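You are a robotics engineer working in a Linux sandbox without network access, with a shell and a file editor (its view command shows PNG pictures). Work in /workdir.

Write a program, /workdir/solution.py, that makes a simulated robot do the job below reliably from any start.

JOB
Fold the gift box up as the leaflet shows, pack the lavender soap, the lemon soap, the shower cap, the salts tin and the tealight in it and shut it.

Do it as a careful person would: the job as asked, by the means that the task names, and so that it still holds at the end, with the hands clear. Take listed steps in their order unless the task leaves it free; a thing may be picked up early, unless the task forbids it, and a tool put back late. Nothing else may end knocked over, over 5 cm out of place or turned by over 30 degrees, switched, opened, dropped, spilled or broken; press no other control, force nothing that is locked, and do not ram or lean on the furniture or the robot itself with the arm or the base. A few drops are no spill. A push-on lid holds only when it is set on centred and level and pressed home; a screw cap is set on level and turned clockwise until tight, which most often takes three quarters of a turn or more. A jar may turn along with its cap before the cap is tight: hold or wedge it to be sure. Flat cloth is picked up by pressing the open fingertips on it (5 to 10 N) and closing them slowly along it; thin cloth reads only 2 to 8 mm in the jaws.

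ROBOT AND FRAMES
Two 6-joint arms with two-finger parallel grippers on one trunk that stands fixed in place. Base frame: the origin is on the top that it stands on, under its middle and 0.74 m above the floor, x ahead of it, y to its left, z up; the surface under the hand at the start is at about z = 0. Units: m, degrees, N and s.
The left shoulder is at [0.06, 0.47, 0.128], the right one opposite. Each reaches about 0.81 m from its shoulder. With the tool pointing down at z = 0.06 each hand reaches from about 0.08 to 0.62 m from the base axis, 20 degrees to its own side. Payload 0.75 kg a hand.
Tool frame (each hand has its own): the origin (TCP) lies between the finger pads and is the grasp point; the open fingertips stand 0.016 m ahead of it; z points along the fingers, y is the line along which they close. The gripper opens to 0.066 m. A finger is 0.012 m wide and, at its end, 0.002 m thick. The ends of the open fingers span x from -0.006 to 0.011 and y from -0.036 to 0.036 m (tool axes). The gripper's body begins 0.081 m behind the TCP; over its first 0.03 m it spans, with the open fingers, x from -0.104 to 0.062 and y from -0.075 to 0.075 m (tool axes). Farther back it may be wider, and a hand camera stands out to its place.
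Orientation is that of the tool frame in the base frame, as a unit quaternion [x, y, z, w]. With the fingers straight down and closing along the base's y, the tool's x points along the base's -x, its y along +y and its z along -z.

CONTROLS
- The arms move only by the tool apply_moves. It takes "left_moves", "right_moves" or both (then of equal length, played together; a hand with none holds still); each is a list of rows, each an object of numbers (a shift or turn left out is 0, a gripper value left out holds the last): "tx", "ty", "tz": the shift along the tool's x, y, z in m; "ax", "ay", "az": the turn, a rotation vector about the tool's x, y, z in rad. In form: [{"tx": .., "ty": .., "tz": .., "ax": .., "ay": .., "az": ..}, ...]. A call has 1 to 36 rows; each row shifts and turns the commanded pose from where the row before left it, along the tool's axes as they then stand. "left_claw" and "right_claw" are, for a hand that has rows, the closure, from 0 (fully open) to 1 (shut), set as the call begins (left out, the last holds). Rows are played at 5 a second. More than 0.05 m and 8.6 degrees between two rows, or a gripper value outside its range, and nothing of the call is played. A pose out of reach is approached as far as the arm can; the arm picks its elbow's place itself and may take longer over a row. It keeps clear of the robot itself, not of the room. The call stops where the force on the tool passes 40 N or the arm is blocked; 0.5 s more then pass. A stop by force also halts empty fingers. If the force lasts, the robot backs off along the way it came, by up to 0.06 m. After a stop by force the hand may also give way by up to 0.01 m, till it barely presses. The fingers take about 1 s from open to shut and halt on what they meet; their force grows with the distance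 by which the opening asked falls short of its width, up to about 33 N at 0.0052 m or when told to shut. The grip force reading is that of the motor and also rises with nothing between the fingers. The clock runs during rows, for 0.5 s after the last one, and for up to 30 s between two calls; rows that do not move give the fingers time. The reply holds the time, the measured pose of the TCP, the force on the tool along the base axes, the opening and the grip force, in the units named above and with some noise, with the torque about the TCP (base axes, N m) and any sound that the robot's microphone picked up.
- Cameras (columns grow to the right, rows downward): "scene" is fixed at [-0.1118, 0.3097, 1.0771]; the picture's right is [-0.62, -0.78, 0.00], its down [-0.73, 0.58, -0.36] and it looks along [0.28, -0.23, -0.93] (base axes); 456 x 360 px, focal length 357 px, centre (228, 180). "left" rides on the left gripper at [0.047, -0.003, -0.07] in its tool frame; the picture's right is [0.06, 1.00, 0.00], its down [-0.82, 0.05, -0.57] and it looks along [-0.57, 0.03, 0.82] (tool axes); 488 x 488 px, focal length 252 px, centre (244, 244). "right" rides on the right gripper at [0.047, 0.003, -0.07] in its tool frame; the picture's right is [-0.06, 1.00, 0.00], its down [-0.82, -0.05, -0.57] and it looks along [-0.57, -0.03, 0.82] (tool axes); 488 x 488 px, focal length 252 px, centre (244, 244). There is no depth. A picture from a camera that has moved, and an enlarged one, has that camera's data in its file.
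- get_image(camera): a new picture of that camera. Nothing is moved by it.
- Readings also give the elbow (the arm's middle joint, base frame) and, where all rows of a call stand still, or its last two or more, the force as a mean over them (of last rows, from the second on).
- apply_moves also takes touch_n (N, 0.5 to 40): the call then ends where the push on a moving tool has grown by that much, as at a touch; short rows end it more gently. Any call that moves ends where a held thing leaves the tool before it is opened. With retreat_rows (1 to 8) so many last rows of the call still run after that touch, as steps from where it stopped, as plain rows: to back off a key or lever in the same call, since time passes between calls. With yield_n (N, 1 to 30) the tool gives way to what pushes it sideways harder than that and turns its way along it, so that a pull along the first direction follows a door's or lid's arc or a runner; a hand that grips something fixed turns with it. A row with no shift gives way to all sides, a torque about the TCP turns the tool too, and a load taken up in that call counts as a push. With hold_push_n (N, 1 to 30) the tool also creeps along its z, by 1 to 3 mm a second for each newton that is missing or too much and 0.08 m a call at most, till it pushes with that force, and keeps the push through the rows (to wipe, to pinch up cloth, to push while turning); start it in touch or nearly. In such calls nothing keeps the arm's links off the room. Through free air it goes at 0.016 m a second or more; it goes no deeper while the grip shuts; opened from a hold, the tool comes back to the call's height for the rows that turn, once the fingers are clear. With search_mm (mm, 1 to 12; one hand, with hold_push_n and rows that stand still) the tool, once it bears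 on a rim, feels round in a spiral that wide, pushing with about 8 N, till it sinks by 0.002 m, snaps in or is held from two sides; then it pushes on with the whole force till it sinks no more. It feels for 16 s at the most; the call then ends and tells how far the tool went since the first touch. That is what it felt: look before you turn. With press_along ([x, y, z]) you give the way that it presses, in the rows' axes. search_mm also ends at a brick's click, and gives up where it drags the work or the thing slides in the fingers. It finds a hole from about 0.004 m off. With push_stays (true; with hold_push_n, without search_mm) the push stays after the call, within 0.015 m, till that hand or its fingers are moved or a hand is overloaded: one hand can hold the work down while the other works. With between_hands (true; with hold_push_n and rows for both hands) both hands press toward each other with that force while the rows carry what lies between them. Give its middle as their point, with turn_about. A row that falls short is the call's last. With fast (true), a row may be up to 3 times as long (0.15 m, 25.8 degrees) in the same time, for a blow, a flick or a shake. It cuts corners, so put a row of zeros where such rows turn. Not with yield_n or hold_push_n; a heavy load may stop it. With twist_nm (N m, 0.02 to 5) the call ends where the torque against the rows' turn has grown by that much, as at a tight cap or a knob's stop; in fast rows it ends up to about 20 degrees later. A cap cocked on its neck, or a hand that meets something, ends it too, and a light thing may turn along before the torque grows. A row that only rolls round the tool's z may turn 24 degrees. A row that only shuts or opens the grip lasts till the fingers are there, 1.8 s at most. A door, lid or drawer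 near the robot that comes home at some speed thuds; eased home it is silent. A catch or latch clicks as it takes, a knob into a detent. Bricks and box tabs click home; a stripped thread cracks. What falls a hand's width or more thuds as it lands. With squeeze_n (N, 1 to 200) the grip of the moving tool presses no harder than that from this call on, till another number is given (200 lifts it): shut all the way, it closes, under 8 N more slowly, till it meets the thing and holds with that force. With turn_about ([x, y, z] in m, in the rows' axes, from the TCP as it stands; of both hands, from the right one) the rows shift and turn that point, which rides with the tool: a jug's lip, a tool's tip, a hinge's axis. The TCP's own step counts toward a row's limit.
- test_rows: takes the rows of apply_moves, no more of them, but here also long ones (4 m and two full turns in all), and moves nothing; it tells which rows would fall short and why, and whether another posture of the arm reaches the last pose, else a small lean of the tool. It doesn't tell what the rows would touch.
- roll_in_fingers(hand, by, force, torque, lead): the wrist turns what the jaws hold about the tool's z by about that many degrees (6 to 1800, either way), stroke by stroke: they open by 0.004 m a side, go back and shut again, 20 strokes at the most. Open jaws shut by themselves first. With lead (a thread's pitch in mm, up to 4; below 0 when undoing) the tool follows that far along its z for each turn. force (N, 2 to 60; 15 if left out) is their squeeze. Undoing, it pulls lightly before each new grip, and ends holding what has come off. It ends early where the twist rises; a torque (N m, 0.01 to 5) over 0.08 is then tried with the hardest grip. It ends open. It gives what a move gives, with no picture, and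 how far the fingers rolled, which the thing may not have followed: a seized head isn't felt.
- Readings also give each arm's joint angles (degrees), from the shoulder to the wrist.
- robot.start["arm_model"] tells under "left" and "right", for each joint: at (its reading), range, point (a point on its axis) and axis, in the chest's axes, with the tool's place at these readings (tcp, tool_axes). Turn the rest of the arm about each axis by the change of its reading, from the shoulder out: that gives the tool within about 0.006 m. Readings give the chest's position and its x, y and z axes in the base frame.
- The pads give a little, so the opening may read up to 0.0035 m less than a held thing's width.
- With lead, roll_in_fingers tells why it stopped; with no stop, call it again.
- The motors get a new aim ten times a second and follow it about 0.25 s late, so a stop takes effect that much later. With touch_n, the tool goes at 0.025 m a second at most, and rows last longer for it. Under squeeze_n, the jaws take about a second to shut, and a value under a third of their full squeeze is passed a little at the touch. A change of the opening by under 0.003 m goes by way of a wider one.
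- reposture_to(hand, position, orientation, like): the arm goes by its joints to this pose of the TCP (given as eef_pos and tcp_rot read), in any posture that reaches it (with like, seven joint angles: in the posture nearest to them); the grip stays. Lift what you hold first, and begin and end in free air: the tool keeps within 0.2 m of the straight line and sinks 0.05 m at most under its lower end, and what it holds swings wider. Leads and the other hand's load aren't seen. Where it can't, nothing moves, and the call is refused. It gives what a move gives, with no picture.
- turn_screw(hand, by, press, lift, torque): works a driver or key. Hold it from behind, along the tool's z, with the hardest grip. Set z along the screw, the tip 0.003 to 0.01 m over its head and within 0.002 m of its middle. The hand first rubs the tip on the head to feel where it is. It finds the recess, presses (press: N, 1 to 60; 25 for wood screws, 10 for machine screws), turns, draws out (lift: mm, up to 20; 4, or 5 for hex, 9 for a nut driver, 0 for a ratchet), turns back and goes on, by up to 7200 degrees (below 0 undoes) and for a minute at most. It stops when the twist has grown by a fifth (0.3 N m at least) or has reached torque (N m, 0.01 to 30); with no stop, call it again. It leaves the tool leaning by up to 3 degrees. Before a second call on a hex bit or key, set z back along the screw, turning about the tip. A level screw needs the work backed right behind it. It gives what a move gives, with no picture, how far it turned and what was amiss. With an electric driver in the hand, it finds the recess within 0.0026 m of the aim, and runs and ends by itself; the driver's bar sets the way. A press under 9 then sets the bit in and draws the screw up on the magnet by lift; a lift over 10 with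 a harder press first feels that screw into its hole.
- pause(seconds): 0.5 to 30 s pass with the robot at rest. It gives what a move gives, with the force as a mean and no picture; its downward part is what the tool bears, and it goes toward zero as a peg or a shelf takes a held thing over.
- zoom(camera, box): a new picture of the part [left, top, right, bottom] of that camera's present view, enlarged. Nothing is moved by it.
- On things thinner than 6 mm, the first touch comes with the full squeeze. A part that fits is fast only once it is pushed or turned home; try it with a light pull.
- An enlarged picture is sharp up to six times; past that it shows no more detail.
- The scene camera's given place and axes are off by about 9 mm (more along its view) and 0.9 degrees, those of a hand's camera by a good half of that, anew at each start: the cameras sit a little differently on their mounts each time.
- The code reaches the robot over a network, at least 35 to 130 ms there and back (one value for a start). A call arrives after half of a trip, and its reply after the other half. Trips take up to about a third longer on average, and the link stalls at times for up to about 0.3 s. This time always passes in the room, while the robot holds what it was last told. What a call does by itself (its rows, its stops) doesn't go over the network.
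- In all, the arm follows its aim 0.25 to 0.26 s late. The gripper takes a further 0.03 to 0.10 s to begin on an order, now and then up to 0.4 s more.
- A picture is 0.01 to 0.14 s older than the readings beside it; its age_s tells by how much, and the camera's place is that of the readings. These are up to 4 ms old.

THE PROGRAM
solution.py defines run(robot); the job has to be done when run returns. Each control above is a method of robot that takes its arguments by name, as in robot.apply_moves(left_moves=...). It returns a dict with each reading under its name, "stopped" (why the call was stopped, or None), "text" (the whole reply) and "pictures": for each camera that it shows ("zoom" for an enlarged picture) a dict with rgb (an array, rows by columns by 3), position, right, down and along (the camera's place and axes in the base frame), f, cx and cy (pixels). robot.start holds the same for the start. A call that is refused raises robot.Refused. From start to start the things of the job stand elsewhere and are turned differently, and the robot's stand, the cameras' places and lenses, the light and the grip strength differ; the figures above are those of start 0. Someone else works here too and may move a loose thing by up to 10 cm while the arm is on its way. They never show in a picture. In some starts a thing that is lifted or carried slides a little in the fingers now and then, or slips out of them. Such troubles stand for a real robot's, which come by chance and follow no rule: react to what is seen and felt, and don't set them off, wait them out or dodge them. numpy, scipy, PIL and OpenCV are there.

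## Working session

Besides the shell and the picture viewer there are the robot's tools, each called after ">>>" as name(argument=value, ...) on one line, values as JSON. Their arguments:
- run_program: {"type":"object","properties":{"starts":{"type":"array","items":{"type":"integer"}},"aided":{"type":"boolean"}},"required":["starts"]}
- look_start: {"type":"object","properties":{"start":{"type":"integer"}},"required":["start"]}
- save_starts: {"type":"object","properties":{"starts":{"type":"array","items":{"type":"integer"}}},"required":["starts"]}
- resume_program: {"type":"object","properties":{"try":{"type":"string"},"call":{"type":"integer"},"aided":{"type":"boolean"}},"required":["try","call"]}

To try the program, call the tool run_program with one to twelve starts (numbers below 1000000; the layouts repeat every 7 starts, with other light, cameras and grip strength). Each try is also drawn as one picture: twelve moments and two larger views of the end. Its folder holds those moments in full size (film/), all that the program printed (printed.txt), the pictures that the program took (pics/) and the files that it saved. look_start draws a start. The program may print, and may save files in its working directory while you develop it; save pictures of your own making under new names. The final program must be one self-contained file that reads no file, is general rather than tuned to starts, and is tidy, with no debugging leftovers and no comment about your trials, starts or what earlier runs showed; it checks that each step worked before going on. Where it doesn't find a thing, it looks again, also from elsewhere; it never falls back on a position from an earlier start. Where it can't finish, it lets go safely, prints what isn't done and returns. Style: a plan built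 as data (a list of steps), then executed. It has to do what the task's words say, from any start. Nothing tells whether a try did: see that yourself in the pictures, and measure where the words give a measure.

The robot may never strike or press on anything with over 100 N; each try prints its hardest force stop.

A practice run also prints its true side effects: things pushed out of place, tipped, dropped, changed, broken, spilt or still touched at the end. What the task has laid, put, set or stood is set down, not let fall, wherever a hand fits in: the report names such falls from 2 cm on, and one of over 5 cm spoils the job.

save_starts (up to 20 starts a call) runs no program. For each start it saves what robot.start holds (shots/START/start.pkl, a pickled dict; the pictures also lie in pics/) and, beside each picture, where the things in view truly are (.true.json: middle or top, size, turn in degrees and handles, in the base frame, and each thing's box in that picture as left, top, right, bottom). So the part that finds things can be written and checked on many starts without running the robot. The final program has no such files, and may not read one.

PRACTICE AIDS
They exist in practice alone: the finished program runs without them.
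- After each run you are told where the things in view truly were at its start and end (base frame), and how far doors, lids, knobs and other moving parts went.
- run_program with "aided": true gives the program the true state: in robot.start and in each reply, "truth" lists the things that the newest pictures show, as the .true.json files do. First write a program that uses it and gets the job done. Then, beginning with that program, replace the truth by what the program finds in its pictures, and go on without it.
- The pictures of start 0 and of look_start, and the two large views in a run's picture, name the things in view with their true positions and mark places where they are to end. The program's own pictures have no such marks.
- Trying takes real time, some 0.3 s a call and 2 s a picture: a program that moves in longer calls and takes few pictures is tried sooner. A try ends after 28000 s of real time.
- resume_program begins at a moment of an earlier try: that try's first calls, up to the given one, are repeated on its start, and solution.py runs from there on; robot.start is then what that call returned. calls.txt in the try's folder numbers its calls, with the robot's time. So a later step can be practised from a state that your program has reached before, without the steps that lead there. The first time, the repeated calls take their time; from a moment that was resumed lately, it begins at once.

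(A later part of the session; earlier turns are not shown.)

```bash
cd /workdir; cat src/belief.py src/dev.py; cat sum.sh; sh sum.sh 086
```

```text
# ---------------------------------------------------------------- what is believed, and how surely
BOX, FOLDS = np.arange(3), 3 + np.arange(len(HINGES))
MOUNT = {camera: 17 + 6 * k + np.arange(6) for k, camera in enumerate(("left", "right", "scene"))}
OFFSET = {hand: 35 + 12 * k + np.arange(6) for k, hand in enumerate(SIGN)}
SWAY = {hand: OFFSET[hand] + 6 for hand in SIGN}
SWAYING = vec(0.06, 0.12, 0.12, 0.15, 0.2, 0.2)
FOLD = dict(zip(HINGES, FOLDS))
WIDEST = vec(*[145 if name.startswith("side") else 120 for name in HINGES])  # no crease stays bent farther
SURE, LOOSE = 3.8, 7  # degrees of doubt under which a fold is known, and over which it may be anywhere


def twists(points, axes):
    """The twists of turns by one degree about these axes."""
    return np.radians(np.c_[axes, np.cross(points, axes)])


def shifts(directions):
    return np.c_[0 * directions, directions]


def finger_edges(width):
    """Points on the fingertips' outline as a hand's camera sees it, in the tool frame, and their directions."""
    lines = [((0.0087, 0.0004, 0), -X, (0.002, 0.008, 5)), ((-0.0013, 0.0004, 0), vec(-0.341, 0.09, -1), (0.003, 0.035, 10)),
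             ((0.0087, 0.0021, 0), vec(-0.203, -0.431, 1), (-0.003, -0.028, 10))]
    edges = np.array([(vec(0, width / 2, 0.0156) + corner + t * way, way) for corner, way, span in lines for t in np.linspace(*span)])
    return np.r_[edges[:, 0], edges[:, 0] * (1, -1, 1)], np.r_[-edges[:, 1], edges[:, 1] * (1, -1, 1)]


class Outcome(collections.namedtuple("Outcome", "belief score found due")):
    @property
    def good(self):
        return self.found > 0.7 * self.due + 3


class Belief:
    """A Kalman filter over the box's pose, the folds, the cameras' mounts and the errors of the joints."""

    def __init__(self, start):
        self.x, spread = np.zeros(59), np.zeros(59)
        spread[BOX], spread[FOLDS], spread[MOUNT["scene"]] = (0.03, 0.03, 4), 0.1, [0.008, 0.008, 0.014] + [0.9] * 3
        self.mounts, self.last, self.former = {}, {}, np.zeros(59)
        for hand in SIGN:
            spread[MOUNT[hand]], spread[OFFSET[hand]], spread[SWAY[hand]] = [0.004, 0.004, 0.006] + [0.35] * 3, (1.3, 0.7, 0.7, 3, 1.6, 2.5), SWAYING
            tool = pose(start[hand + "_eef_pos"], Rotation.from_quat(start[hand + "_tcp_rot"]).as_matrix())
            self.mounts[hand], self.last[hand] = np.linalg.inv(tool) @ camera_pose(start["pictures"][hand]), ik(hand, tool)
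        self.P = np.diag(spread ** 2)

    def view(self, camera, picture):
        view = View(camera, picture)
        view.given = view.pose
        if camera in SIGN:
            view.q = ik(camera, view.given @ np.linalg.inv(self.mounts[camera]))
        self.aim(view, self.x)
        return view

    def tool(self, view, x):
        return fk(view.camera, view.q + x[OFFSET[view.camera]] + x[SWAY[view.camera]])

    def aim(self, view, x):
        """Put a view's camera where it truly is; returns what moves it, and by which twists."""
        mount, hand = x[MOUNT[view.camera]], view.camera
        place, index, moves = view.given, MOUNT[view.camera], np.zeros((0, 6))
        if hand in SIGN:
            points, axes, tool = chain(hand, view.q + x[OFFSET[hand]] + x[SWAY[hand]])
            place, index = tool @ self.mounts[hand], np.r_[index, OFFSET[hand], SWAY[hand]]
            moves = np.tile(twists(points, axes), (2, 1))
        view.pose = place @ pose(mount[:3], expm(np.radians(mount[3:])))
        return index, np.r_[shifts(place[:3, :3].T), twists(view.pose[:3, 3], place[:3, :3].T), moves]

    @property
    def doubt(self):
        return np.sqrt(np.diag(self.P))

    def set(self, index, mean, spread):
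        """Forget what was believed of some values."""
        self.former[index] = np.where(self.doubt[index] < LOOSE, self.x[index], self.former[index])
        self.P[index], self.P[:, index] = 0, 0
        self.x[index], self.P[index, index] = mean, np.square(spread)

    def blur(self, index, spread):
        self.P[index, index] += np.square(spread)

    def loosen(self, index, spread):
        """Doubt some values by at least this much."""
        self.P[index, index] = np.maximum(self.P[index, index], np.square(spread))

    def move(self, hand, q):
        """The part of the joints' errors that depends on the posture fades as the arm moves on."""
        kept, index = 0.95 * np.exp(-np.linalg.norm(q - self.last[hand]) / 40), SWAY[hand]
        self.x[index] *= kept
        self.P[index] *= kept
        self.P[:, index] *= kept
        self.blur(index, SWAYING * np.sqrt(1 - kept ** 2))
        self.last[hand] = q

    def places(self, x):
        return flat(*x[BOX]) @ np.array(list(frames(dict(zip(HINGES, x[FOLDS]))).values()))

    def edges(self, view, x, rims):
        """Where pieces of the card's edges lie in a view, their normals, and how each value moves them."""
        places = self.places(x)
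        index, moves = self.aim(view, x)
        points, directions = rim_points(places, rims)
        uv, normals = view.normals(points, directions)
        leverage = view.leverage(points, normals)
        pivots, axes = rim_points(places, CREASES)
        J = np.zeros((len(uv), len(x)))
        J[:, BOX] = leverage @ np.r_[shifts(np.array([X, Y])), twists(places[0, :3, 3], Z[None])].T
        J[:, FOLDS] = leverage @ twists(pivots, axes).T * MOVED_BY[rims[:, 0].astype(int)]
        if view.camera not in SIGN:
            J[:, FOLDS] *= self.doubt[FOLDS] > LOOSE
        J[:, index] = -leverage @ moves.T
        return uv, normals, J

    def solve(self, x, J, misses, noise, scale):
        """The values that best fit misses measured at x, with little heed to those beyond scale; and their covariance."""
        known, step = np.linalg.inv(self.P), 0 * x
        for _ in range(4):
            weights = 1 / noise ** 2 / (1 + ((misses - J @ step) / scale) ** 2) ** 2
            information = known + (J.T * weights) @ J
            step = np.linalg.solve(information, J.T @ (weights * misses) + known @ (self.x - x))
            scale = np.maximum(0.7 * scale, 1.2)
        return x + step, np.linalg.inv(information)

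    def settle(self, view, x, P, rounds):
        """Fit the card's edges to a view, beginning at x and seeking as far as P suggests."""
        for k, share in enumerate(rounds):
            if k % 2 == 0:
                self.aim(view, x)
                rims = visible_rims(view, self.places(x))
            uv, normals, J = self.edges(view, x, rims)
            reach = np.clip(share * np.sqrt(((J @ P) * J).sum(1)), 2.5, 40)
            misses, found = find_steps(view.tint, view.teal, view.clear, uv, normals, reach)
            noise = np.hypot(0.4, 0.0004 * np.linalg.norm(J[:, MOUNT[view.camera][:3]], axis=1)) * max(1, found.sum() / 25) ** 0.5
            x, fitted = self.solve(x, J[found], misses[found], noise[found], reach[found])
        return x, fitted

    def sight_fingers(self, views, width):
        """Find a hand camera's place on the gripper from the outline of the open fingertips."""
        view, index = copy.copy(views[0]), MOUNT[views[0].camera]
        light = np.max([v.rgb.max(2) for v in views], 0)
        points, directions = finger_edges(width)
        x = self.x
        for reach in (30, 20, 10, 5, 3, 3):
            moves = self.aim(view, x)[1][:6]
            tool = self.tool(view, x)
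            uv, normals = view.normals(apply(tool, points), directions @ tool[:3, :3].T)
            misses, found = find_steps(-light, ramp(light, 115, 70), 1 + 0 * light, uv, normals, np.full(len(uv), reach))
            J = np.zeros((len(uv), len(x)))
            J[:, index] = -view.leverage(apply(tool, points), normals) @ moves.T
            x, P = self.solve(x, J[found], misses[found], 0.8, reach)
        if found.mean() > 0.7:
            self.x, self.P = x, P
        return found.mean()

    def judge(self, view, x):
        """How well values explain a view: as a score, and for each panel by how many edges fit, and how many should."""
        self.aim(view, x)
        places = self.places(x)
        rims = visible_rims(view, places)
        uv, normals, J = self.edges(view, x, rims)
        reach = 1.5 + 0.0007 * np.linalg.norm(J[:, MOUNT[view.camera][:3]], axis=1)
        found = find_steps(view.tint, view.teal, view.clear, uv, normals, reach)[1]
        pixels = view.pixels(11 if view.camera in SIGN else 7)
        teal = cast(places, view.pose[:3, 3], view.rays(pixels))[1]
        agreement = (sample(view.clear, pixels) * (2 * sample(view.teal, pixels) - 1)) @ teal
        step, loose = x - self.x, FOLDS[self.doubt[FOLDS] > LOOSE]
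        step[loose] = np.minimum(np.abs(step[loose]), self.doubt[loose] * np.sqrt(6 + np.abs(step / self.doubt)[loose]))
        score = 1.4 * found.sum() - 0.4 * len(found) + agreement - step @ np.linalg.solve(self.P, step)
        score -= 20 * np.maximum(np.maximum(x[FOLDS] - WIDEST, -70 - x[FOLDS]), 0).sum()
        return score, *(np.bincount(rims[:, 0].astype(int), counted, len(NAMES)) for counted in (found, None))

    def promise(self, view, fold):
        """How well a fold would be known from a view, if all is as it is believed to be."""
        self.aim(view, self.x)
        J = self.edges(view, self.x, visible_rims(view, self.places(self.x)))[2][:, np.r_[BOX, fold]]
        return 1 / np.linalg.inv(0.1 * J.T @ J + np.diag(vec(0.003, 0.003, 1, 20) ** -2))[-1, -1]

    def fit(self, view, chance, seek):
        """The best of several fits to a view; folds in doubt are tried at all angles, one after the other."""
        doubt, narrow = self.doubt, np.ones(len(self.x))
        narrow[FOLDS], narrow[BOX] = 6 / doubt[FOLDS], (0.012, 0.012, 4) / doubt[BOX]
        P = self.P * np.outer(*[np.minimum(narrow, 1)] * 2)
        loose = np.isin(np.arange(len(doubt)), FOLDS) & (doubt > LOOSE)

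        def best(guesses, rounds):
            fits = [(self.settle(view, guess, P, rounds)[0], guess) for guess in guesses]
            return max(fits, key=lambda fit: self.judge(view, fit[0])[0])

        def in_view(x, panel):
            return sample(view.clear, view.project(apply(self.places(x)[panel], COVER[NAMES[panel]]))).any()
        guesses = [self.x, np.where(loose, self.former, self.x)][:1 + loose.any()]
        for x in guesses[:] if seek else []:
            self.aim(view, x)
            box = seek_box([view], dict(zip(HINGES, x[FOLDS])), x[BOX], 2.5 * doubt[BOX] + (0.03, 0.03, 6), chance)
            guesses.append(np.r_[box, x[len(BOX):]])
        x, start = best(guesses + list(chance.multivariate_normal(self.x, P, 2)), (2.2, 1.4, 0.8, 0.4))
        for j in np.flatnonzero(loose):
            self.aim(view, x)
            guesses = np.tile(np.where(loose, x, start if seek else self.x), (18, 1))
            guesses[:, j] = np.linspace(-55, WIDEST[j - FOLDS[0]] - 3, len(guesses))
            x = best([x] + [guess for guess in guesses if in_view(guess, j - FOLDS[0] + 1)], (1.6, 0.7))[0]
        x, P = self.settle(view, x, P, (1.2, 0.6, 0.3, 0.1, 0))
        return x, P, self.judge(view, x)

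    def take(self, view, chance, seek):
        """Take in a view if it fits; returns its score, the number of edges that fit, and of those that should."""
        x, P, (score, found, due) = self.fit(view, chance, seek)
        amiss = FOLDS[(due[1:] > 9) & (found[1:] < 0.3 * due[1:]) & (self.doubt[FOLDS] < LOOSE)]
        if view.camera in SIGN and 0 < len(amiss) < 4:
            trial = copy.deepcopy(self)
            trial.set(amiss, self.x[amiss], 10)
            other = trial.fit(view, chance, seek)
            if other[2][0] > score + 8:
                self.set(amiss, self.x[amiss], 10)
                x, P, (score, found, due) = other
        if found.sum() > 0.5 * due.sum() + 2:
            before, spread, loose = self.x, self.doubt, self.doubt[FOLDS] > LOOSE
            shown = found @ MOVED_BY > np.maximum(5, 0.55 * due @ MOVED_BY)
            self.x, self.P = x, P
            self.set(FOLDS[loose & ~shown], before[FOLDS[loose & ~shown]], spread[FOLDS[loose & ~shown]])
            if view.camera not in SIGN:
                self.loosen(FOLDS[loose], LOOSE + 1)
        return score, found.sum(), due.sum()

    def after(self, views, chance, seek=False):
        """The belief after these views, with its score and the numbers of edges that fit and that should."""
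        new, total = copy.deepcopy(self), np.zeros(3)
        for view in views:
            if view.camera in SIGN:
                new.move(view.camera, view.q)
            total += new.take(view, chance, seek)
        return Outcome(new, *total)


CREASES = np.array([(NAMES.index(name), *PANELS[name][1], CARD / 2, *PANELS[name][2], 0) for name in HINGES])


import pickle, time, json, os, traceback
np.set_printoptions(precision=4,suppress=True,linewidth=160)
def say(*a):
    with open('log.txt','a') as f: f.write(' '.join(map(str,a))+'\n')
print=lambda *a,_p=print:(_p(*a),say('!!!',*a))
def r1(v,k=1000,d=1): return ' '.join('%g'%x for x in np.round(np.asarray(v)*k,d)+0)
class Counter:
    def __init__(s,robot,n=0): s.r=robot; s.n=n; s.start=robot.start; s.Refused=robot.Refused; s.truth={}; s.pics=0; s.fresh={}
    def __getattr__(s,k):
        def f(**kw):
            out=getattr(s.r,k)(**kw); s.n+=1
            if k=='get_image':
                s.fresh={x['name']:x for x in out.get('truth') or []}; s.truth.update(s.fresh)
                pickle.dump((kw['camera'],out['pictures'][kw['camera']],s.fresh),open('pic%d.pkl'%s.n,'wb'))
            return out
        return f
def hinge_truth(T):
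    seen={}
    for k,x in T.items():
        if k.startswith('gift box ') and 'now' in x:
            k=k[9:].replace('lid ','').replace('wall top','top').replace(' wall','')
            seen[k[6:]+'+' if k.startswith('right') else k[5:]+'-' if k.startswith('left') else k]=x['now']
    return seen
Base=Cell
def load(robot,run,n):
    c=Cell(robot); d=pickle.load(open('/workdir/runs/%s/st%d.pkl'%(run,n),'rb')); c.__dict__.update(d); c.robot.n=n
    c.ground,c.free=pickle.load(open('/workdir/runs/%s/ground.pkl'%run,'rb')); c.ground=Ground(*c.ground); c.keep()
    c.belief=Belief.__new__(Belief); c.belief.former=np.zeros(59); c.belief.__dict__.update(d['belief'])
    for k in ('arms','items'):
        cls=Arm if k=='arms' else Item
        for name,v in d[k].items(): o=cls.__new__(cls); o.__dict__.update(v); getattr(c,k)[name]=o
    return c
_G=Ground.__init__
def _g(s,table,height): _G(s,table,height); s.maps=(table,height)
Ground.__init__=_g
class Cell(Base):
    def __init__(s,robot): Base.__init__(s,Counter(robot)); s.t0=time.time()
    def keep(s): pickle.dump((s.ground.maps,s.free),open('ground.pkl','wb'))
    def save(s,tag=''):
        d=dict(arms={h:a.__dict__ for h,a in s.arms.items()},items={h:a.__dict__ for h,a in s.items.items()},belief=s.belief.__dict__,box=s.box,angles=s.angles,clicks=s.clicks)
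        pickle.dump(d,open('st%d.pkl'%s.robot.n,'wb'))
    def survey(s):
        Base.survey(s); s.keep(); s.save(); say('SURVEY',s.robot.n,'cpu%.0f'%time.process_time(),s.boxerr(),*[s.itemerr(i) for i in s.items.values()])
    def boxerr(s):
        t=s.robot.fresh.get('gift box'); out='box %s %.0f'%(r1(s.box[:2,3],d=0),yaw_of(s.box))
        if t: out+=' e(%s %.1f)'%(r1(s.box[:2,3]-t['centre'][:2],d=0),(yaw_of(s.box)-t['yaw']+180)%360-180)+(' TILT %s'%t['tilt'] if t.get('tilt',0)>1.5 else '')
        return out
    def itemerr(s,i):
        t=s.robot.truth.get(i.name)
        if i.pose is None or not t: return i.name[:3]+('?' if i.pose is None else '')
        return '%s(%s %.0f)'%(i.name[:3],r1(i.pose[:3,3]+i.size[2]/2*Z-t['centre'],d=0),0 if i.round else (yaw_of(i.pose)-t['yaw']+90)%180-90)
    def play(s,paths,push=None,*a,**k):
        q0={h:s.arms[h].q for h in paths}
        try: Base.play(s,paths,push,*a,**k)
        finally:
            for h in paths:
                A=s.arms[h]; T=A.pose; B=s.box[:3,:3].T
                say(' ',s.robot.n,h[0],'t%.0f'%s.reply['t'],'at',r1(apply(np.linalg.inv(s.box),apply(T,TIP*Z)),d=0),'err',r1(B@(T-paths[h][-1])[:3,3]),'F',r1(B@A.force,1,0),'w%.1f'%(A.width*1000),s.reply['stopped'] or '','CLICK'*s.reply['text'].count('click'),'THUD'*s.reply['text'].count('thud'),s.reply['text'][s.reply['text'].find('out of reach')-40:][:200] if 'out of reach' in s.reply['text'] else '')
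                if not A.push.any() and not s.reply['stopped']:
                    with open('track.txt','a') as f: f.write(json.dumps([h,s.robot.n,A.q.tolist(),A.goal.tolist(),ik(h,A.command).tolist(),A.bias.tolist(),q0[h].tolist(),ik(h,paths[h][max(-2,-len(paths[h]))]).tolist(),A.offset.tolist(),len(paths[h]),float(T[2,3])])+'\n')
            s.save()
    def wait(s,t): Base.wait(s,t); s.save()
    def look(s,cam,seek=False):
        old=dict(s.angles); t=time.process_time(); n=s.robot.n; s.save(); v=Base.look(s,cam,seek); T=hinge_truth(s.robot.fresh)
        say(' *',s.robot.n,cam,'x%d'%(s.robot.n-n),'%.2f'%LAST[0],s.boxerr(),*['%s=%.0f~%.0f(%s)'%(k,a,s.doubt(k),T.get(k,'')) for k,a in s.angles.items() if abs(a-old.get(k,0))>3 or abs(a-T.get(k,a))>5],'%.0fs'%(time.process_time()-t))
        s.save(); return v
    def sees(s,item,view,spread):
        ok=Base.sees(s,item,view,spread); say(' * sees',ok,'%.2f'%LAST[1],s.itemerr(item)); return ok
    def search(s,item):
        say('SEARCH',item.name,s.itemerr(item)); Base.search(s,item); say('  found %.2f'%LAST[1],s.itemerr(item))
    def peek(s,name): say('PEEK',name); Base.peek(s,name)
    def slid(s,box): say('SLIDE to',r1(box[:2,3],d=0),round(yaw_of(box))); Base.slid(s,box)
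LAST=[0,0]
def _wrap(owner,name,after):
    f=owner[name] if isinstance(owner,dict) else getattr(owner,name)
    def g(*a,**k):
        out=f(*a,**k); after(out,*a); return out
    owner.__setitem__(name,g) if isinstance(owner,dict) else setattr(owner,name,g)
_wrap(Belief,'after',lambda o,*a:LAST.__setitem__(0,o[2]/(o[3]+5)))
_wrap(globals(),'fit_item',lambda o,*a:LAST.__setitem__(1,o[1]))
_wrap(globals(),'seek_item',lambda o,*a:LAST.__setitem__(1,o[1]))
_wrap(globals(),'stage',lambda o,c,j:say('PART',o[0].name,o[0].action.__name__,c.robot.n,'t%.0f'%c.reply['t'],'real%.0f'%(time.time()-c.t0),getattr(o[1],'hand',''),c.boxerr()))
_wrap(globals(),'choose_grasp',lambda o,c,i,*a:say('GRASP',i.name,o[0],'to',r1(o[3][:2,3],d=0)))
_pull=pull
def pull(c,i): say('PULL',i.name,r1(i.pose[:2,3],d=0)); _pull(c,i); say('  pulled',r1(i.pose[:2,3],d=0))
_wrap(Fold,'check',lambda o,f,c,u:say('RESULT',f.name,'%.1f~%.1f'%(c.angles[f.name],c.doubt(f.name)),hinge_truth(c.robot.truth).get(f.name),*['%s=%.0f(%s)'%(k,c.angles[k],hinge_truth(c.robot.truth).get(k)) for k in f.hinges if k!=f.name],'OK' if f.done(c) else 'NOT DONE'))
_perform=perform
def perform(c,step): say('STEP',step.title,c.robot.n); c.save(); _perform(c,step)
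_run=run
def run(robot):
    try: _run(robot)
    except Exception as e: say(traceback.format_exc()); print('CRASH',repr(e))
def resume(robot,run,n,first,last=99):
    c=load(robot,run,n)
    try:
        for step in PLAN[first:last]: perform(c,step)
    except Exception as e: say(traceback.format_exc()); print('CRASH',repr(e))
# summary of the newest run (or run $1)
r=${1:-$(ls runs | tail -1 | cut -d_ -f1)}
for d in runs/${r}_*; do echo "== $d $(grep PART $d/log.txt | tail -1 | cut -d' ' -f2-7) slides $(grep -c SLIDE $d/log.txt) grasps $(grep -c GRASP $d/log.txt) search $(grep -c SEARCH $d/log.txt)"
grep -e RESULT -e '!!!' $d/log.txt | sed 's/RESULT //;s/~[0-9.]*//;s/ OK//;s/ear/e/' | cut -c1-110 | uniq -c | sed 's/^ *1 //;s/^ *//' | tr '\n' '|'; echo; done
== runs/086_start18 lid tuck_lid 445 t1071 real1135 left slides 6 grasps 7 search 0
side+ 92.4 92.9|side- 90.8 90.1|front e+ 92.5 87.7|back e+ 87.8 87.7|front e- 88.2 88.5|back e- 87.7 87.8|front 48.6 48.8 top=47(47.3) inner=6(6.0)|front 90.3 89.6 top=81(80.2) inner=99(98.9)|flap 70.5 68.7|wing+ 97.2 96.7|wing- 92.0 91.6|back 21.1 0.0 lid=1(-0.9)|lid 28.6 29.2 back=47(90.5)|lid 79.6 93.1 back=100(88.2) back=100(88.2)|!!! The box is folded, packed and shut.|
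== runs/086_start19 lid tuck_lid 581 t1413 real1520 right slides 17 grasps 12 search 2
side- 88.7 89.3|side+ 90.8 90.9|front e- 88.8 88.6|!!! turn the four es in: stopped in row 11 (right hand): the held thing left the tool; the commanded pose is n|back e- 87.7 87.9|front e+ 87.5 87.7|back e+ 88.4 87.2|front 52.1 51.1 top=46(50.1) inner=6(4.6)|front 90.9 89.5 top=81(81.1) inner=99(98.0)|wing- 95.8 95.4|2 !!! fold the lid's wings and flap up: no free way for the left hand|wing+ 95.6 96.1|flap 67.4 66.0|wing- 103.0 101.2|back 19.9 21.0 lid=0(-0.0)|lid 28.9 29.6 back=47(21.0)|lid 79.2 50.9 back=100(62.9) back=100(62.9)|!!! The box is folded, packed and shut.|
== runs/086_start20 back crease_back 544 t1250 real1349 left slides 8 grasps 8 search 1
side+ 93.0 94.0|side- 92.2 92.1|front e+ 92.9 88.1|back e+ 86.7 86.3|front e- 88.5 88.0|back e- 87.9 88.3|front 50.8 51.0 top=48(52.8) inner=6(1.5)|front 90.3 89.6 top=81(80.0) inner=99(99.1)|wing+ 93.1 93.1|flap 68.0 65.8|!!! fold the lid's wings and flap up: the flap does not come up|wing- -1.3 0.1 NOT DONE|wing- 93.2 92.4|back 21.1 0.0 lid=-1(-0.9)|lid 30.9 29.6 back=45(45.9)|!!! raise the back wall and shut the lid: stopped in row 23 (left hand): the force on the tool passed its limi|!!! raise the back wall and shut the lid: stopped in row 5 (left hand): the force on the tool passed its limit|lid 9.3 8.2 back=-1(1.2) back=-1(1.2) NOT DONE|back 6.7 7.3 lid=9(8.3) NOT DONE|6 !!! raise the back wall and shut the lid: there is no room for the fingers|!!! Stopped (it did not work in 8 more tries). Not done: raise the back wall and shut the lid.|
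== runs/086_start21 lid tuck_lid 571 t1366 real1454 right slides 12 grasps 9 search 0
!!! fold both sides up: stopped in row 5 (left hand): the force on the tool passed its limit at 41 N (the read|side- -0.7 0.0 NOT DONE|side- 86.5 87.2|side+ 93.0 92.7|front e- 87.4 87.4|back e- 88.4 88.4|front e+ 87.2 88.0|back e+ 89.0 87.9|front 48.1 48.6 top=48(48.9) inner=7(6.6)|front 87.9 89.6 top=81(80.0) inner=99(99.1)|wing+ 96.2 96.3|!!! fold the lid's wings and flap up: stopped in row 4 (left hand): the force on the tool passed its limit at |wing- -0.5 0.5 NOT DONE|wing- 95.7 94.7|flap 67.0 65.6|back 19.9 0.0 lid=0(-0.0)|lid 29.5 29.0 back=45(90.5)|lid 40.4 55.7 back=64(59.6) back=64(59.6) NOT DONE|lid 91.2 94.4 back=89(87.7) back=89(87.7)|!!! The box is folded, packed and shut.|
== runs/086_start22 lid tuck_lid 508 t1203 real1263 left slides 10 grasps 8 search 0
side+ 88.2 89.1|side- 86.8 87.4|front e+ 87.4 87.3|front e- 86.7 87.1|back e+ 87.6 87.5|back e- 88.6 88.4|front 51.0 50.8 top=46(42.5) inner=7(12.2)|front 90.8 89.5 top=81(80.7) inner=99(98.4)|flap 68.1 66.5|wing- 98.2 96.5|wing+ 97.1 96.9|back 19.4 0.0 lid=0(-0.0)|lid 30.0 31.3 back=47(46.5)|lid 94.1 92.9 back=86(87.7) back=86(87.7)|!!! The box is folded, packed and shut.|
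== runs/086_start23 lid tuck_lid 855 t1972 real2060 right slides 25 grasps 12 search 0
side- 87.4 87.7|!!! fold both sides up: the flap does not come up|side+ -0.2 0.2 NOT DONE|side+ 91.2 91.8|front e- 88.2 88.7|back e- 87.4 87.5|front e+ 87.6 87.7|back e+ 88.1 88.3|!!! stand the front wall up and roll it over: the flap does not come up|front -2.8 0.1 top=-2(0.0) inner=4(-0.0) NOT DONE|front -2.1 0.1 top=26(4.3) inner=-18(1.1) NOT DONE|front -1.2 0.1 top=25(5.5) inner=-18(0.9) NOT DONE|front -0.1 0.0 top=23(7.2) inner=-17(1.0) NOT DONE|front -1.2 0.0 top=29(13.8) inner=-13(1.4) NOT DONE|front 38.3 39.0 top=50(51.9) inner=9(6.3)|front 90.3 89.6 top=81(80.0) inner=99(99.2)|wing- 96.2 95.0|wing+ 96.2 96.2|flap 67.7 67.1|back 19.5 20.6 lid=1(-0.8)|lid 28.1 28.8 back=46(90.5)|lid 91.1 93.2 back=89(87.7) back=89(87.7)|!!! The box is folded, packed and shut.|
== runs/086_start24 lid tuck_lid 502 t1176 real1242 left slides 8 grasps 9 search 1
side+ 90.3 91.1|side- 87.8 88.2|front e- 87.6 87.7|back e- 88.7 88.6|front e+ 87.4 87.7|back e+ 87.8 87.7|front 51.3 50.5 top=46(45.7) inner=5(6.4)|front 89.6 89.5 top=81(80.8) inner=99(98.3)|flap 66.7 64.9|wing- 96.7 94.9|wing+ 94.7 94.7|!!! pack the five items: the lemon soap is not in the fingers|back 20.5 21.2 lid=0(-0.9)|lid 30.7 29.8 back=45(46.1)|lid 90.8 93.4 back=89(87.8) back=89(87.8)|!!! The box is folded, packed and shut.|
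== runs/086_start26 lavender soap pack 787 t1849 real2006 slides 26 grasps 23 search 4
side- 86.9 87.5|side+ 91.2 91.5|front e- 87.9 87.7|back e- 89.3 89.5|front e+ 88.3 87.5|back e+ 87.9 88.1|front 52.9 51.0 top=45(49.4) inner=5(3.7)|front 93.1 89.5 top=81(80.9) inner=99(98.2)|flap 69.8 67.4|wing- 94.2 94.0|wing+ 92.6 93.8|!!! pack the five items: stopped in row 9 (right hand): the held thing left the tool; the commanded pose is no|!!! pack the five items: stopped in row 7 (left hand): the arm was blocked (hand on something outside); the co|!!! pack the five items: stopped in row 7 (right hand): the held thing left the tool; the commanded pose is no|!!! pack the five items: stopped in row 12 (right hand): the held thing left the tool; the commanded pose is n|!!! pack the five items: stopped in row 24 (right hand): the force on the tool passed its limit at 46 N (the r|!!! Stopped (it did not work in 8 more tries). Not done: pack the five items; raise the back wall and shut the|
```

```bash
cd /workdir; awk '/STEP pack/{p=1} p' runs/086_start26/log.txt | cut -c1-170 | head -260
```

```text
STEP pack the five items 394
 * 395 scene x1 0.92 box 183 99 172 e(6 2 -0.2) wing-=92~3(82.1) 0s
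PART lavender soap pack 395 t960 real1031  box 183 99 172 e(6 2 -0.2)
  396 l t964 at -18 234 39 err -0.5 -0.6 -0.4 F -5 8 0 w0.0    
GRASP lavender soap right to 222 52
  397 r t969 at -205 380 68 err 0.6 -1.1 2.9 F 1 0 0 w65.8    
 * sees True 0.90 lav(4 1 0 -0)
  399 r t972 at -211 382 37 err 0.5 -0.3 2.3 F -1 -1 1 w65.8    
  400 r t974 at -211 382 7 err 0.5 -0.3 2.1 F 1 0 0 w65.8    
  401 r t976 at -213 381 8 err -1.9 -1.6 2.7 F 0 -1 0 w41.3    
  402 l t982 at -67 -388 256 err -5.4 -6.7 -5.7 F -2 -2 2 w0.0    
  403 r t988 at -45 43 80 err 2 -0.7 6.6 F 1 1 0 w41.3    
 * 404 right x1 0.93 box 181 100 172 e(4 -1 -0.3) 0s
 * sees True 0.89 lav(3 0 -4 -0)
  405 r t991 at -47 46 29 err -0.9 1.2 1.5 F -1 -4 0 w41.3    
  406 r t992 at -47 46 10 err -1.2 1.8 -2.2 F 0 2 2 w41.3    
  407 r t994 at -47 44 13 err -0.5 -0.4 0.5 F -1 -5 0 w52.2    
  408 r t996 at -47 45 78 err -0.5 0.7 1 F 0 -4 1 w52.2    
 * sees True 0.90 lav(5 -2 0 -1)
 * 410 scene x1 0.94 box 181 102 171 e(4 1 -0.7) 0s
PART lemon soap pack 410 t996 real1059  box 181 102 171 e(4 1 -0.7)
GRASP lemon soap right to 129 69
  411 r t1001 at -284 230 67 err 2.9 -0.3 2.2 F 2 3 0 w66.1    
 * sees True 0.98 lem(3 0 0 -1)
  413 r t1003 at -287 230 36 err 0.5 -0.4 1.3 F 1 1 0 w66.1    
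  414 r t1005 at -287 232 6 err 0.3 1.2 1.3 F 1 1 1 w66.1    
  415 r t1007 at -289 230 8 err -2.1 -1.1 2.8 F 0 0 1 w41.2    
  416 r t1010 at -197 138 71 err -242.9 96.5 -1.6 F -4 -6 0 w11.6 stopped in row 9 (right hand): the held thing left the tool; the commanded pose is now the measured one 
  417 r t1011 at -201 139 78 err -4.6 1.9 6.9 F -2 -6 0 w0.1    
  418 r t1013 at -202 140 80 err -4.8 2.2 9 F 1 2 -1 w65.7    
  419 r t1015 at -200 141 159 err -2.8 3.9 17.6 F 0 -1 0 w65.7    
SEARCH lemon soap lem(-67 104 0 -1)
  found 0.95 lem(3 0 0 -0)
!!! pack the five items: stopped in row 9 (right hand): the held thing left the tool; the commanded pose is now the measured one
 * 423 scene x1 0.96 box 178 103 172 e(1 2 -0.0) wing-=92~3(82.1) 0s
PART lemon soap pack 423 t1015 real1074  box 178 103 172 e(1 2 -0.0)
GRASP lemon soap right to 127 68
  424 r t1018 at -275 225 81 err -1.6 3.5 15.8 F 0 1 -2 w65.7    
 * sees True 0.99 lem(4 0 0 -1)
  426 r t1020 at -274 223 37 err -0.5 1.4 2.1 F 1 2 0 w65.7    
  427 r t1022 at -276 221 7 err -1.9 0.3 2.1 F 2 2 0 w65.7    
  428 r t1024 at -275 222 5 err -1.1 0.8 0.1 F 1 3 0 w41.4    
  429 r t1028 at 45 41 71 err -1.1 0.4 -1.6 F -1 4 -1 w41.4    
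 * 430 right x1 0.93 box 181 100 172 e(4 -1 -0.2) 0s
 * sees True 0.92 lem(3 -1 -1 -1)
  431 r t1031 at 44 38 18 err -2.1 0.2 -2.2 F 0 1 0 w41.4    
  432 r t1032 at 44 39 4 err -2.4 1.5 -1.2 F -1 6 1 w41.4    
  433 r t1034 at 44 35 9 err -2 -2.9 3.9 F -1 2 0 w52.5    
  434 r t1036 at 45 36 69 err -1.1 -1.4 -0.7 F 1 -8 1 w52.5    
 * sees True 0.97 lem(3 -1 0 -1)
 * 436 scene x1 0.87 box 180 103 171 e(3 2 -0.6) 0s
GRASP tealight right to 410 -330
  437 r t1046 at -71 386 64 err -1.5 -0.9 -0.6 F -2 -2 0 w65.9    
 * sees True 1.00 tea(2 2 0 0)
  439 r t1049 at -69 384 34 err -0.9 0.1 -1.3 F -1 0 -1 w65.9    
  440 r t1051 at -70 383 4 err -1.6 -1.2 -0.7 F -2 -2 0 w65.9    
  441 r t1053 at -68 385 4 err 0 1.2 -0.9 F 1 0 0 w37.0    
  442 r t1056 at -289 392 74 err 0 -2.2 3.7 F 1 2 -1 w37.0    
 * 444 right x2 0.98 box 178 103 172 e(1 2 -0.2) 1s
 * sees False 0.19 tea(2 1 2 0)
  445 r t1059 at -291 394 21 err -0.1 -1.1 0.6 F 0 -1 0 w37.0    
  446 r t1060 at -291 394 6 err 0.4 -1.1 1.4 F 2 1 2 w37.0    
  447 r t1062 at -291 394 6 err -0.3 -0.8 1 F 2 0 1 w47.8    
  448 r t1064 at -294 394 71 err -2.9 -1.3 1.4 F -2 -1 0 w47.8    
 * sees True 1.00 tea(4 1 0 0)
  450 l t1070 at -1 0 27 err -1.3 0.3 -11.1 F 1 -1 0 w0.0    
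 * 452 left x2 0.98 box 179 102 172 e(2 1 -0.4) 1s
  453 l t1073 at 0 0 3 err -0.4 -0.2 -0.2 F 3 -7 22 w0.0    
  454 l t1074 at 0 0 3 err -0.3 -0.2 -0.3 F 1 -4 16 w0.0    
SLIDE to 176 50 172
  455 l t1078 at -3 12 3 err -2.6 3.8 -0.4 F 2 -11 19 w0.0    
 * 456 scene x1 0.98 box 179 46 172 e(2 2 -0.3) 1s
  457 l t1081 at 4 -4 27 err 0.1 0.1 -11 F -1 2 -1 w0.0    
 * 459 left x2 0.97 box 179 46 172 e(3 2 -0.3) 1s
PART shower cap pack 459 t1081 real1132  box 179 46 172 e(3 2 -0.3)
GRASP shower cap right to 221 70
  460 r t1086 at -116 387 64 err -1.7 0.9 -1.3 F -1 0 1 w66.0    
 * sees True 0.96 sho(1 0 0 -1)
  462 r t1088 at -114 387 34 err -0.6 1.5 -0.5 F 1 0 0 w66.0    
  463 r t1090 at -114 385 5 err -0.3 -0.2 -0.3 F 1 -1 1 w66.0    
  464 r t1092 at -114 386 5 err -0.1 -0.1 0 F -1 0 0 w39.4    
  465 l t1098 at -62 -437 256 err -3.3 0.2 -5.8 F -1 -1 0 w0.0    
  466 r t1102 at -35 -29 80 err 1.8 0.4 7.4 F 1 9 -2 w39.4    
 * 468 right x2 0.90 box 180 46 172 e(4 2 -0.4) 2s
 * sees True 0.95 sho(3 0 -3 -0)
  469 r t1107 at -35 -28 21 err 1.2 1.7 -0.9 F 1 5 -1 w39.4    
  470 r t1109 at -36 -28 5 err 1 1.8 -2.6 F -1 -3 7 w39.4    
  471 r t1110 at -36 -31 9 err 0.9 -0.6 1.6 F 0 2 -1 w50.3    
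  472 r t1112 at -36 -29 70 err 1 0.6 -2 F 1 5 -1 w50.3    
 * sees True 0.95 sho(3 1 0 -0)
 * 474 scene x1 0.96 box 181 46 172 e(5 2 -0.4) 0s
PART salts tin pack 474 t1112 real1159  box 181 46 172 e(5 2 -0.4)
GRASP salts tin right to 147 79
  475 r t1116 at -205 227 63 err 1.3 -0.6 -1.8 F 0 -1 0 w66.0    
 * sees True 0.96 sal(2 1 0 0)
  477 r t1118 at -207 226 35 err 1.3 -0.6 0.4 F 2 1 0 w66.0    
  478 r t1120 at -208 228 5 err 0.5 1.1 -0.5 F 1 1 0 w66.0    
  479 r t1122 at -209 226 6 err -0.7 -0.9 0.8 F 1 1 0 w48.9    
  480 r t1128 at 40 -27 77 err 1.8 1.4 4.2 F 0 3 -2 w48.9    
 * 482 right x2 0.78 box 180 46 172 e(4 2 -0.2) 1s
 * sees True 0.94 sal(3 -1 -1 0)
  483 r t1131 at 37 -26 15 err -1 3.3 -6.3 F 0 3 -1 w48.9    
  484 r t1133 at 37 -27 2 err -1.2 2.6 -4.2 F 0 -3 6 w47.5    
  485 r t1134 at 37 -28 3 err -1.3 1.6 -3.2 F -1 -7 0 w60.6    
  486 r t1136 at 36 -28 65 err -1.5 1 -6.2 F 0 -8 1 w60.6    
 * sees True 0.99 sal(4 -2 0 0)
 * 488 scene x1 0.88 box 180 47 172 e(4 3 -0.2) front=96~3(89.5) 0s
PART tealight pack 488 t1136 real1180  box 180 47 172 e(4 3 -0.2)
GRASP tealight right to 174 4
  489 r t1143 at -284 337 64 err -2.1 -1.7 -1.3 F 0 0 -1 w66.1    
 * sees True 1.00 tea(4 1 0 0)
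  491 r t1145 at -282 339 34 err 0.2 -0.1 -0.8 F 2 1 -1 w66.1    
  492 r t1147 at -284 338 4 err -1.7 -0.7 -0.7 F 0 1 0 w66.1    
  493 r t1149 at -283 337 4 err -1.2 -1.4 -0.7 F -1 0 0 w36.6    
  494 r t1153 at -3 47 69 err -2.6 3.4 -4.1 F 0 4 -1 w36.6    
 * 495 right x1 0.80 box 180 46 172 e(4 2 -0.2) 0s
 * sees True 1.00 tea(7 0 -8 0)
  496 r t1156 at 5 45 23 err -0.9 1.5 -2 F 0 -2 0 w36.5    
  497 r t1157 at 4 43 11 err -1.7 0.2 0.9 F -1 3 4 w36.3    
  498 r t1159 at 5 44 10 err -1 0.9 -0.5 F -1 2 -1 w48.3    
  499 r t1161 at 6 43 76 err 0.3 0.1 0.5 F 0 0 -1 w48.3    
 * sees True 0.62 tea(0 1 -9 0)
  501 r t1167 at -197 491 263 err -2 -1.5 1 F -2 0 1 w48.3    
  502 l t1171 at -37 -26 143 err -0.4 2.9 -9.6 F 2 -4 -1 w65.7    
 * sees True 0.95 sho(2 0 0 -0)
 * sees True 0.86 lav(2 1 0 1)
 * sees True 0.48 lem(10 1 0 -22)
 * sees True 0.97 sal(2 0 0 0)
 * sees True 0.83 tea(5 -3 -9 0)
 * 504 scene x1 0.98 box 179 47 172 e(3 3 -0.3) 0s
  505 l t1181 at -1 -2 30 err -1 -2.1 -7.8 F 0 1 0 w0.0    
 * 507 left x2 0.97 box 179 47 172 e(3 3 -0.2) 1s
  508 l t1184 at 0 1 2 err 0 0.6 -0.5 F 2 -2 16 w0.0    
  509 l t1185 at 0 1 3 err 0 0.6 -0.5 F -3 5 16 w0.0    
SLIDE to 188 75 172
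  510 l t1188 at 0 -6 2 err 0.5 -1.8 -0.7 F 1 10 22 w0.0    
 * 511 scene x1 0.96 box 186 70 172 e(2 2 -0.2) 0s
  512 l t1190 at -1 -5 31 err 0.4 -0.2 -6.9 F 0 -3 -2 w0.0    
 * 514 left x2 0.97 box 186 72 172 e(2 3 -0.2) 1s
  515 l t1196 at -1 2 37 err -0.9 1.5 -1.1 F -1 2 0 w0.0    
 * 517 left x2 0.97 box 186 72 172 e(2 3 -0.2) 1s
  518 l t1199 at 2 -5 2 err 2.1 -4.4 -0.5 F 4 -5 13 w0.0    
  519 l t1200 at 2 -4 3 err 1.7 -3.9 -0.5 F 5 -9 19 w0.0    
SLIDE to 188 100 172
  520 l t1202 at 2 -9 2 err 1.8 -4.8 -0.6 F 2 4 17 w0.0    
 * 521 scene x1 0.97 box 188 94 172 e(2 2 -0.0) 0s
  522 l t1205 at 2 -7 33 err 0.7 -0.7 -5.2 F 0 0 -2 w0.0    
 * 524 left x2 0.97 box 188 95 172 e(2 2 0.0) 1s
  525 l t1211 at 2 -2 36 err 1.6 -1.7 -1.8 F 3 -4 0 w0.0    
 * 527 left x2 0.97 box 188 95 172 e(2 2 0.1) 1s
  528 l t1213 at 1 -3 2 err 1.3 -2.3 -0.5 F 2 -7 16 w0.0    
  529 l t1214 at 1 -2 2 err 1.1 -2 -0.6 F 2 -3 21 w0.0    
SLIDE to 188 125 172
  530 l t1217 at 2 -7 2 err 1.1 -2.2 -0.6 F 0 8 19 w0.0    
 * 531 scene x1 0.97 box 189 118 172 e(2 2 0.1) 0s
  532 l t1220 at 2 -7 35 err -0.1 -0.1 -2.9 F 0 1 -1 w0.0    
 * 534 left x2 0.97 box 189 120 172 e(2 3 0.1) 1s
  535 l t1225 at 0 -1 36 err -0.5 -0.4 -2 F 1 -2 -1 w0.0    
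 * 537 left x2 0.97 box 189 120 172 e(2 3 0.1) 1s
  538 l t1228 at 1 -3 2 err 1.1 -3.2 -0.6 F 2 -5 13 w0.0    
  539 l t1229 at 1 -3 2 err 0.6 -2.5 -0.5 F 2 -4 19 w0.0    
SLIDE to 188 150 172
  540 l t1232 at 2 -6 2 err 1.4 -1.5 -0.6 F -1 10 21 w0.0    
 * 541 scene x1 0.97 box 188 140 172 e(2 2 -0.6) 0s
SLIDE to 188 150 172
  542 l t1234 at 3 -14 2 err 0.9 -2.8 -0.6 F -1 9 19 w0.0    
  543 l t1236 at 1 -11 35 err -0.9 -0.1 -3 F 1 0 -1 w0.0    
 * 545 left x2 0.98 box 189 149 172 e(3 2 -0.6) 1s
  547 l t1250 at -1 0 39 err -0.5 0.2 0.7 F 2 -4 -1 w0.0    
  548 r t1254 at -55 231 40 err -0.1 1.3 1.4 F 0 0 1 w0.0    
 * 550 left x2 0.95 box 189 149 173 e(3 2 -0.3) 1s
  551 l t1257 at 0 -1 2 err 0.4 -1 -0.8 F 2 -6 17 w0.0    
  551 r t1257 at -54 233 2 err 0.7 2.3 -0.6 F 0 2 9 w0.0    
  552 l t1258 at 0 -1 2 err 0.5 -1.2 -0.8 F -1 2 17 w0.0    
  552 r t1258 at -54 233 2 err 0.6 2.4 -0.7 F 0 3 13 w0.0    
SLIDE to 176 88 172
  553 l t1262 at 0 13 2 err -0.3 3.3 -0.6 F 2 -11 14 w0.0    
  553 r t1262 at -52 244 3 err 1.7 4.1 -0.2 F 2 -4 21 w0.0    
 * 554 scene x1 0.96 box 179 91 172 e(2 2 -0.3) 0s
SLIDE to 170 25 172
  555 l t1267 at 1 17 2 err -1.1 3 -0.7 F -1 -10 13 w0.0    
  555 r t1267 at -57 248 3 err -1 4.9 0.2 F 0 -7 19 w0.0    
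 * 556 scene x1 0.96 box 174 31 172 e(2 3 0.4) 1s
SLIDE to 164 -25 180
  557 l t1271 at 6 23 3 err 0.1 3.3 -0.3 F -1 -6 14 w0.0    
  557 r t1271 at -54 249 4 err 2.7 2.2 0.8 F 8 -4 16 w0.0    
 * 558 scene x1 0.95 box 165 -18 179 e(1 3 -0.3) 0s
SLIDE to 164 -25 180
  559 l t1274 at 5 21 3 err -1.4 2.3 -0.5 F -2 -7 12 w0.0    
  559 r t1274 at -59 248 4 err -0.4 1.9 0.9 F 6 -4 17 w0.0    
  560 l t1276 at 8 19 32 err 1.7 0.1 -6.3 F 1 2 -2 w0.0    
  560 r t1276 at -62 244 38 err -3.3 -1.9 0 F 1 -1 -2 w0.0    
 * 562 left x2 0.97 box 166 -24 180 e(2 3 -0.0) 1s
  563 l t1288 at -1 121 35 err -1 -0.4 -4.6 F 1 -1 0 w0.0    
  564 r t1289 at -57 228 39 err -2.2 -1.6 0.2 F 1 2 0 w0.0    
 * 566 left x2 0.96 box 167 -24 180 e(3 3 -0.2) 1s
  567 l t1293 at 2 121 3 err 2.1 -0.7 -1.2 F 1 1 6 w0.0    
  567 r t1293 at -55 232 4 err -0.2 1.8 0.7 F 1 4 16 w0.0    
  568 l t1294 at 2 121 3 err 2.1 -0.6 -1.3 F 2 -1 14 w0.0    
  568 r t1294 at -55 232 4 err -0.2 1.8 0.7 F -2 1 16 w0.0    
SLIDE to 164 -62 -171
  569 l t1297 at -6 128 3 err -4.4 0.7 -1.5 F 0 -6 12 w0.0    
  569 r t1297 at -59 234 4 err 1 -0.5 1.3 F 7 -4 15 w0.0    
 * 570 scene x1 0.67 box 171 -54 -173 e(2 3 -0.1) flap=68~3(93.2) 0s
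SLIDE to 156 -117 -160
  571 l t1302 at -2 136 3 err -5 -1.4 -1.3 F -1 -2 13 w0.0    
  571 r t1302 at -58 237 5 err 1.8 -3.6 1.9 F 11 -7 15 w0.0    
 * 572 scene x1 0.76 box 180 -74 -171 e(1 3 0.7) flap=68~3(109.1) 0s
  573 l t1304 at 8 158 40 err 0.5 -6.1 0.8 F 0 4 0 w0.0    
  573 r t1304 at -74 256 40 err -2.1 -1.6 2.1 F -2 0 -3 w0.0    
 * 574 left x1 0.89 box 180 -71 -170 e(2 -3 0.1) flap=69~2(82.4) 0s
PART lemon soap pack 574 t1304 real1392  box 180 -71 -170 e(2 -3 0.1)
PULL lemon soap 154 -118
  575 l t1309 at -113 106 18 err 103.2 611 -245.8 F 2 -5 0 w0.0 stopped in row 7 (left hand): the arm was blocked (hand on something outside); the commanded pose is now t
!!! pack the five items: stopped in row 7 (left hand): the arm was blocked (hand on something outside); the commanded pose is now the measured one
  576 l t1311 at -140 88 114 err 5.7 4.5 26 F 0 4 -1 w0.0    
  577 r t1313 at -67 257 112 err 1.1 -3 0.1 F -1 1 -2 w0.0    
  578 r t1318 at -52 411 263 err -2.6 -2.8 0.6 F -2 0 1 w0.0    
  579 l t1320 at -29 -29 168 err 7.9 -2.2 15.5 F 1 0 -2 w66.1    
 * sees True 0.98 sho(1 0 0 -1)
 * sees True 0.46 lav(5 -13 0 -0)
 * sees True 0.89 lem(0 1 0 -1)
 * sees True 0.96 sal(1 1 0 0)
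 * sees True 0.68 tea(0 -1 -10 0)
 * 581 scene x1 0.60 box 191 -68 -163 e(7 -17 -0.4) front=69~3(89.5) top=46~4(81.4) side-=85~3(88.7) back ear-=89~3(96.6) 1s
PULL shower cap 219 -15
  582 l t1336 at -42 -41 76 err -0.7 1.3 5.4 F 0 2 -1 w44.9    
 * sees True 0.92 sho(4 0 0 -0)
  584 l t1340 at -45 -39 74 err -0.7 1.3 1 F 0 4 0 w0.0    
  585 l t1342 at -47 -43 21 err -0.6 -1.2 -0.5 F 0 1 8 w0.0    
  586 l t1343 at -47 -43 21 err -0.5 -1.4 -0.5 F 1 3 8 w0.0    
  587 l t1346 at -38 -8 21 err -1.7 0.4 -0.2 F -1 -3 4 w0.0    
  588 l t1348 at -36 -7 86 err 0.7 0.9 5 F 0 4 0 w0.0    
  589 l t1350 at -38 -9 82 err -1.3 -0.9 1.2 F -1 -7 -2 w45.4    
 * sees True 0.88 sho(6 0 0 -0)
  pulled 224 -43
GRASP shower cap left to 210 110
  591 l t1354 at -39 -11 69 err 0.4 -0.2 0.6 F 0 6 1 w66.1    
 * sees True 1.00 sho(5 -1 0 0)
  593 l t1356 at -40 -15 44 err -0.3 -1.2 5.7 F 0 -7 -1 w66.1    
  594 l t1358 at -40 -13 14 err -1.1 0.4 6.2 F 0 0 0 w66.1    
  595 l t1360 at -40 -13 13 err -1 0.6 4.6 F 0 0 2 w39.2    
  596 l t1363 at -71 -166 73 err -0.3 -0.5 3 F -1 2 2 w39.2    
 * 598 left x2 0.67 box 187 -66 -163 e(3 -14 0.5) front=56~2(89.5) top=43~3(81.4) side-=83~1(88.8) back ear-=89~3(81.7) 5s
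 * sees True 0.91 sho(5 -2 -2 -1)
  599 l t1370 at -77 -161 26 err -1.3 -0.1 -0.1 F -1 2 1 w39.2    
  600 l t1371 at -76 -162 10 err -0.2 -1.5 -0.9 F 0 -2 0 w39.2    
  601 l t1373 at -76 -160 12 err -0.5 0.9 1 F 0 0 -1 w50.2    
  602 l t1375 at -76 -160 77 err 0 0.8 0.5 F -1 1 -1 w50.2    
 * sees True 0.96 sho(2 -1 0 0)
PULL lavender soap 253 -83
  605 r t1404 at -58 35 75 err -0.4 -0.9 1.5 F 1 1 -1 w45.7    
 * sees True 0.94 lav(6 -2 0 -0)
  607 r t1407 at -51 50 70 err 1 1.6 -2.3 F -1 0 -1 w9.7    
  608 r t1409 at -52 58 23 err 2.2 0.5 -0.2 F 1 0 10 w0.1    
  609 r t1411 at -52 58 23 err 2 0.5 -0.3 F 0 -1 13 w0.1    
  610 r t1413 at -38 27 22 err 0 0.8 -0.7 F -1 2 7 w0.1    
  611 r t1415 at -39 24 84 err -0.1 -1.8 0.9 F -2 -2 -2 w0.1    
  612 r t1416 at -37 26 83 err 1.3 -0.4 0.2 F 0 0 -1 w44.6    
 * sees True 0.74 lav(7 0 0 -1)
```

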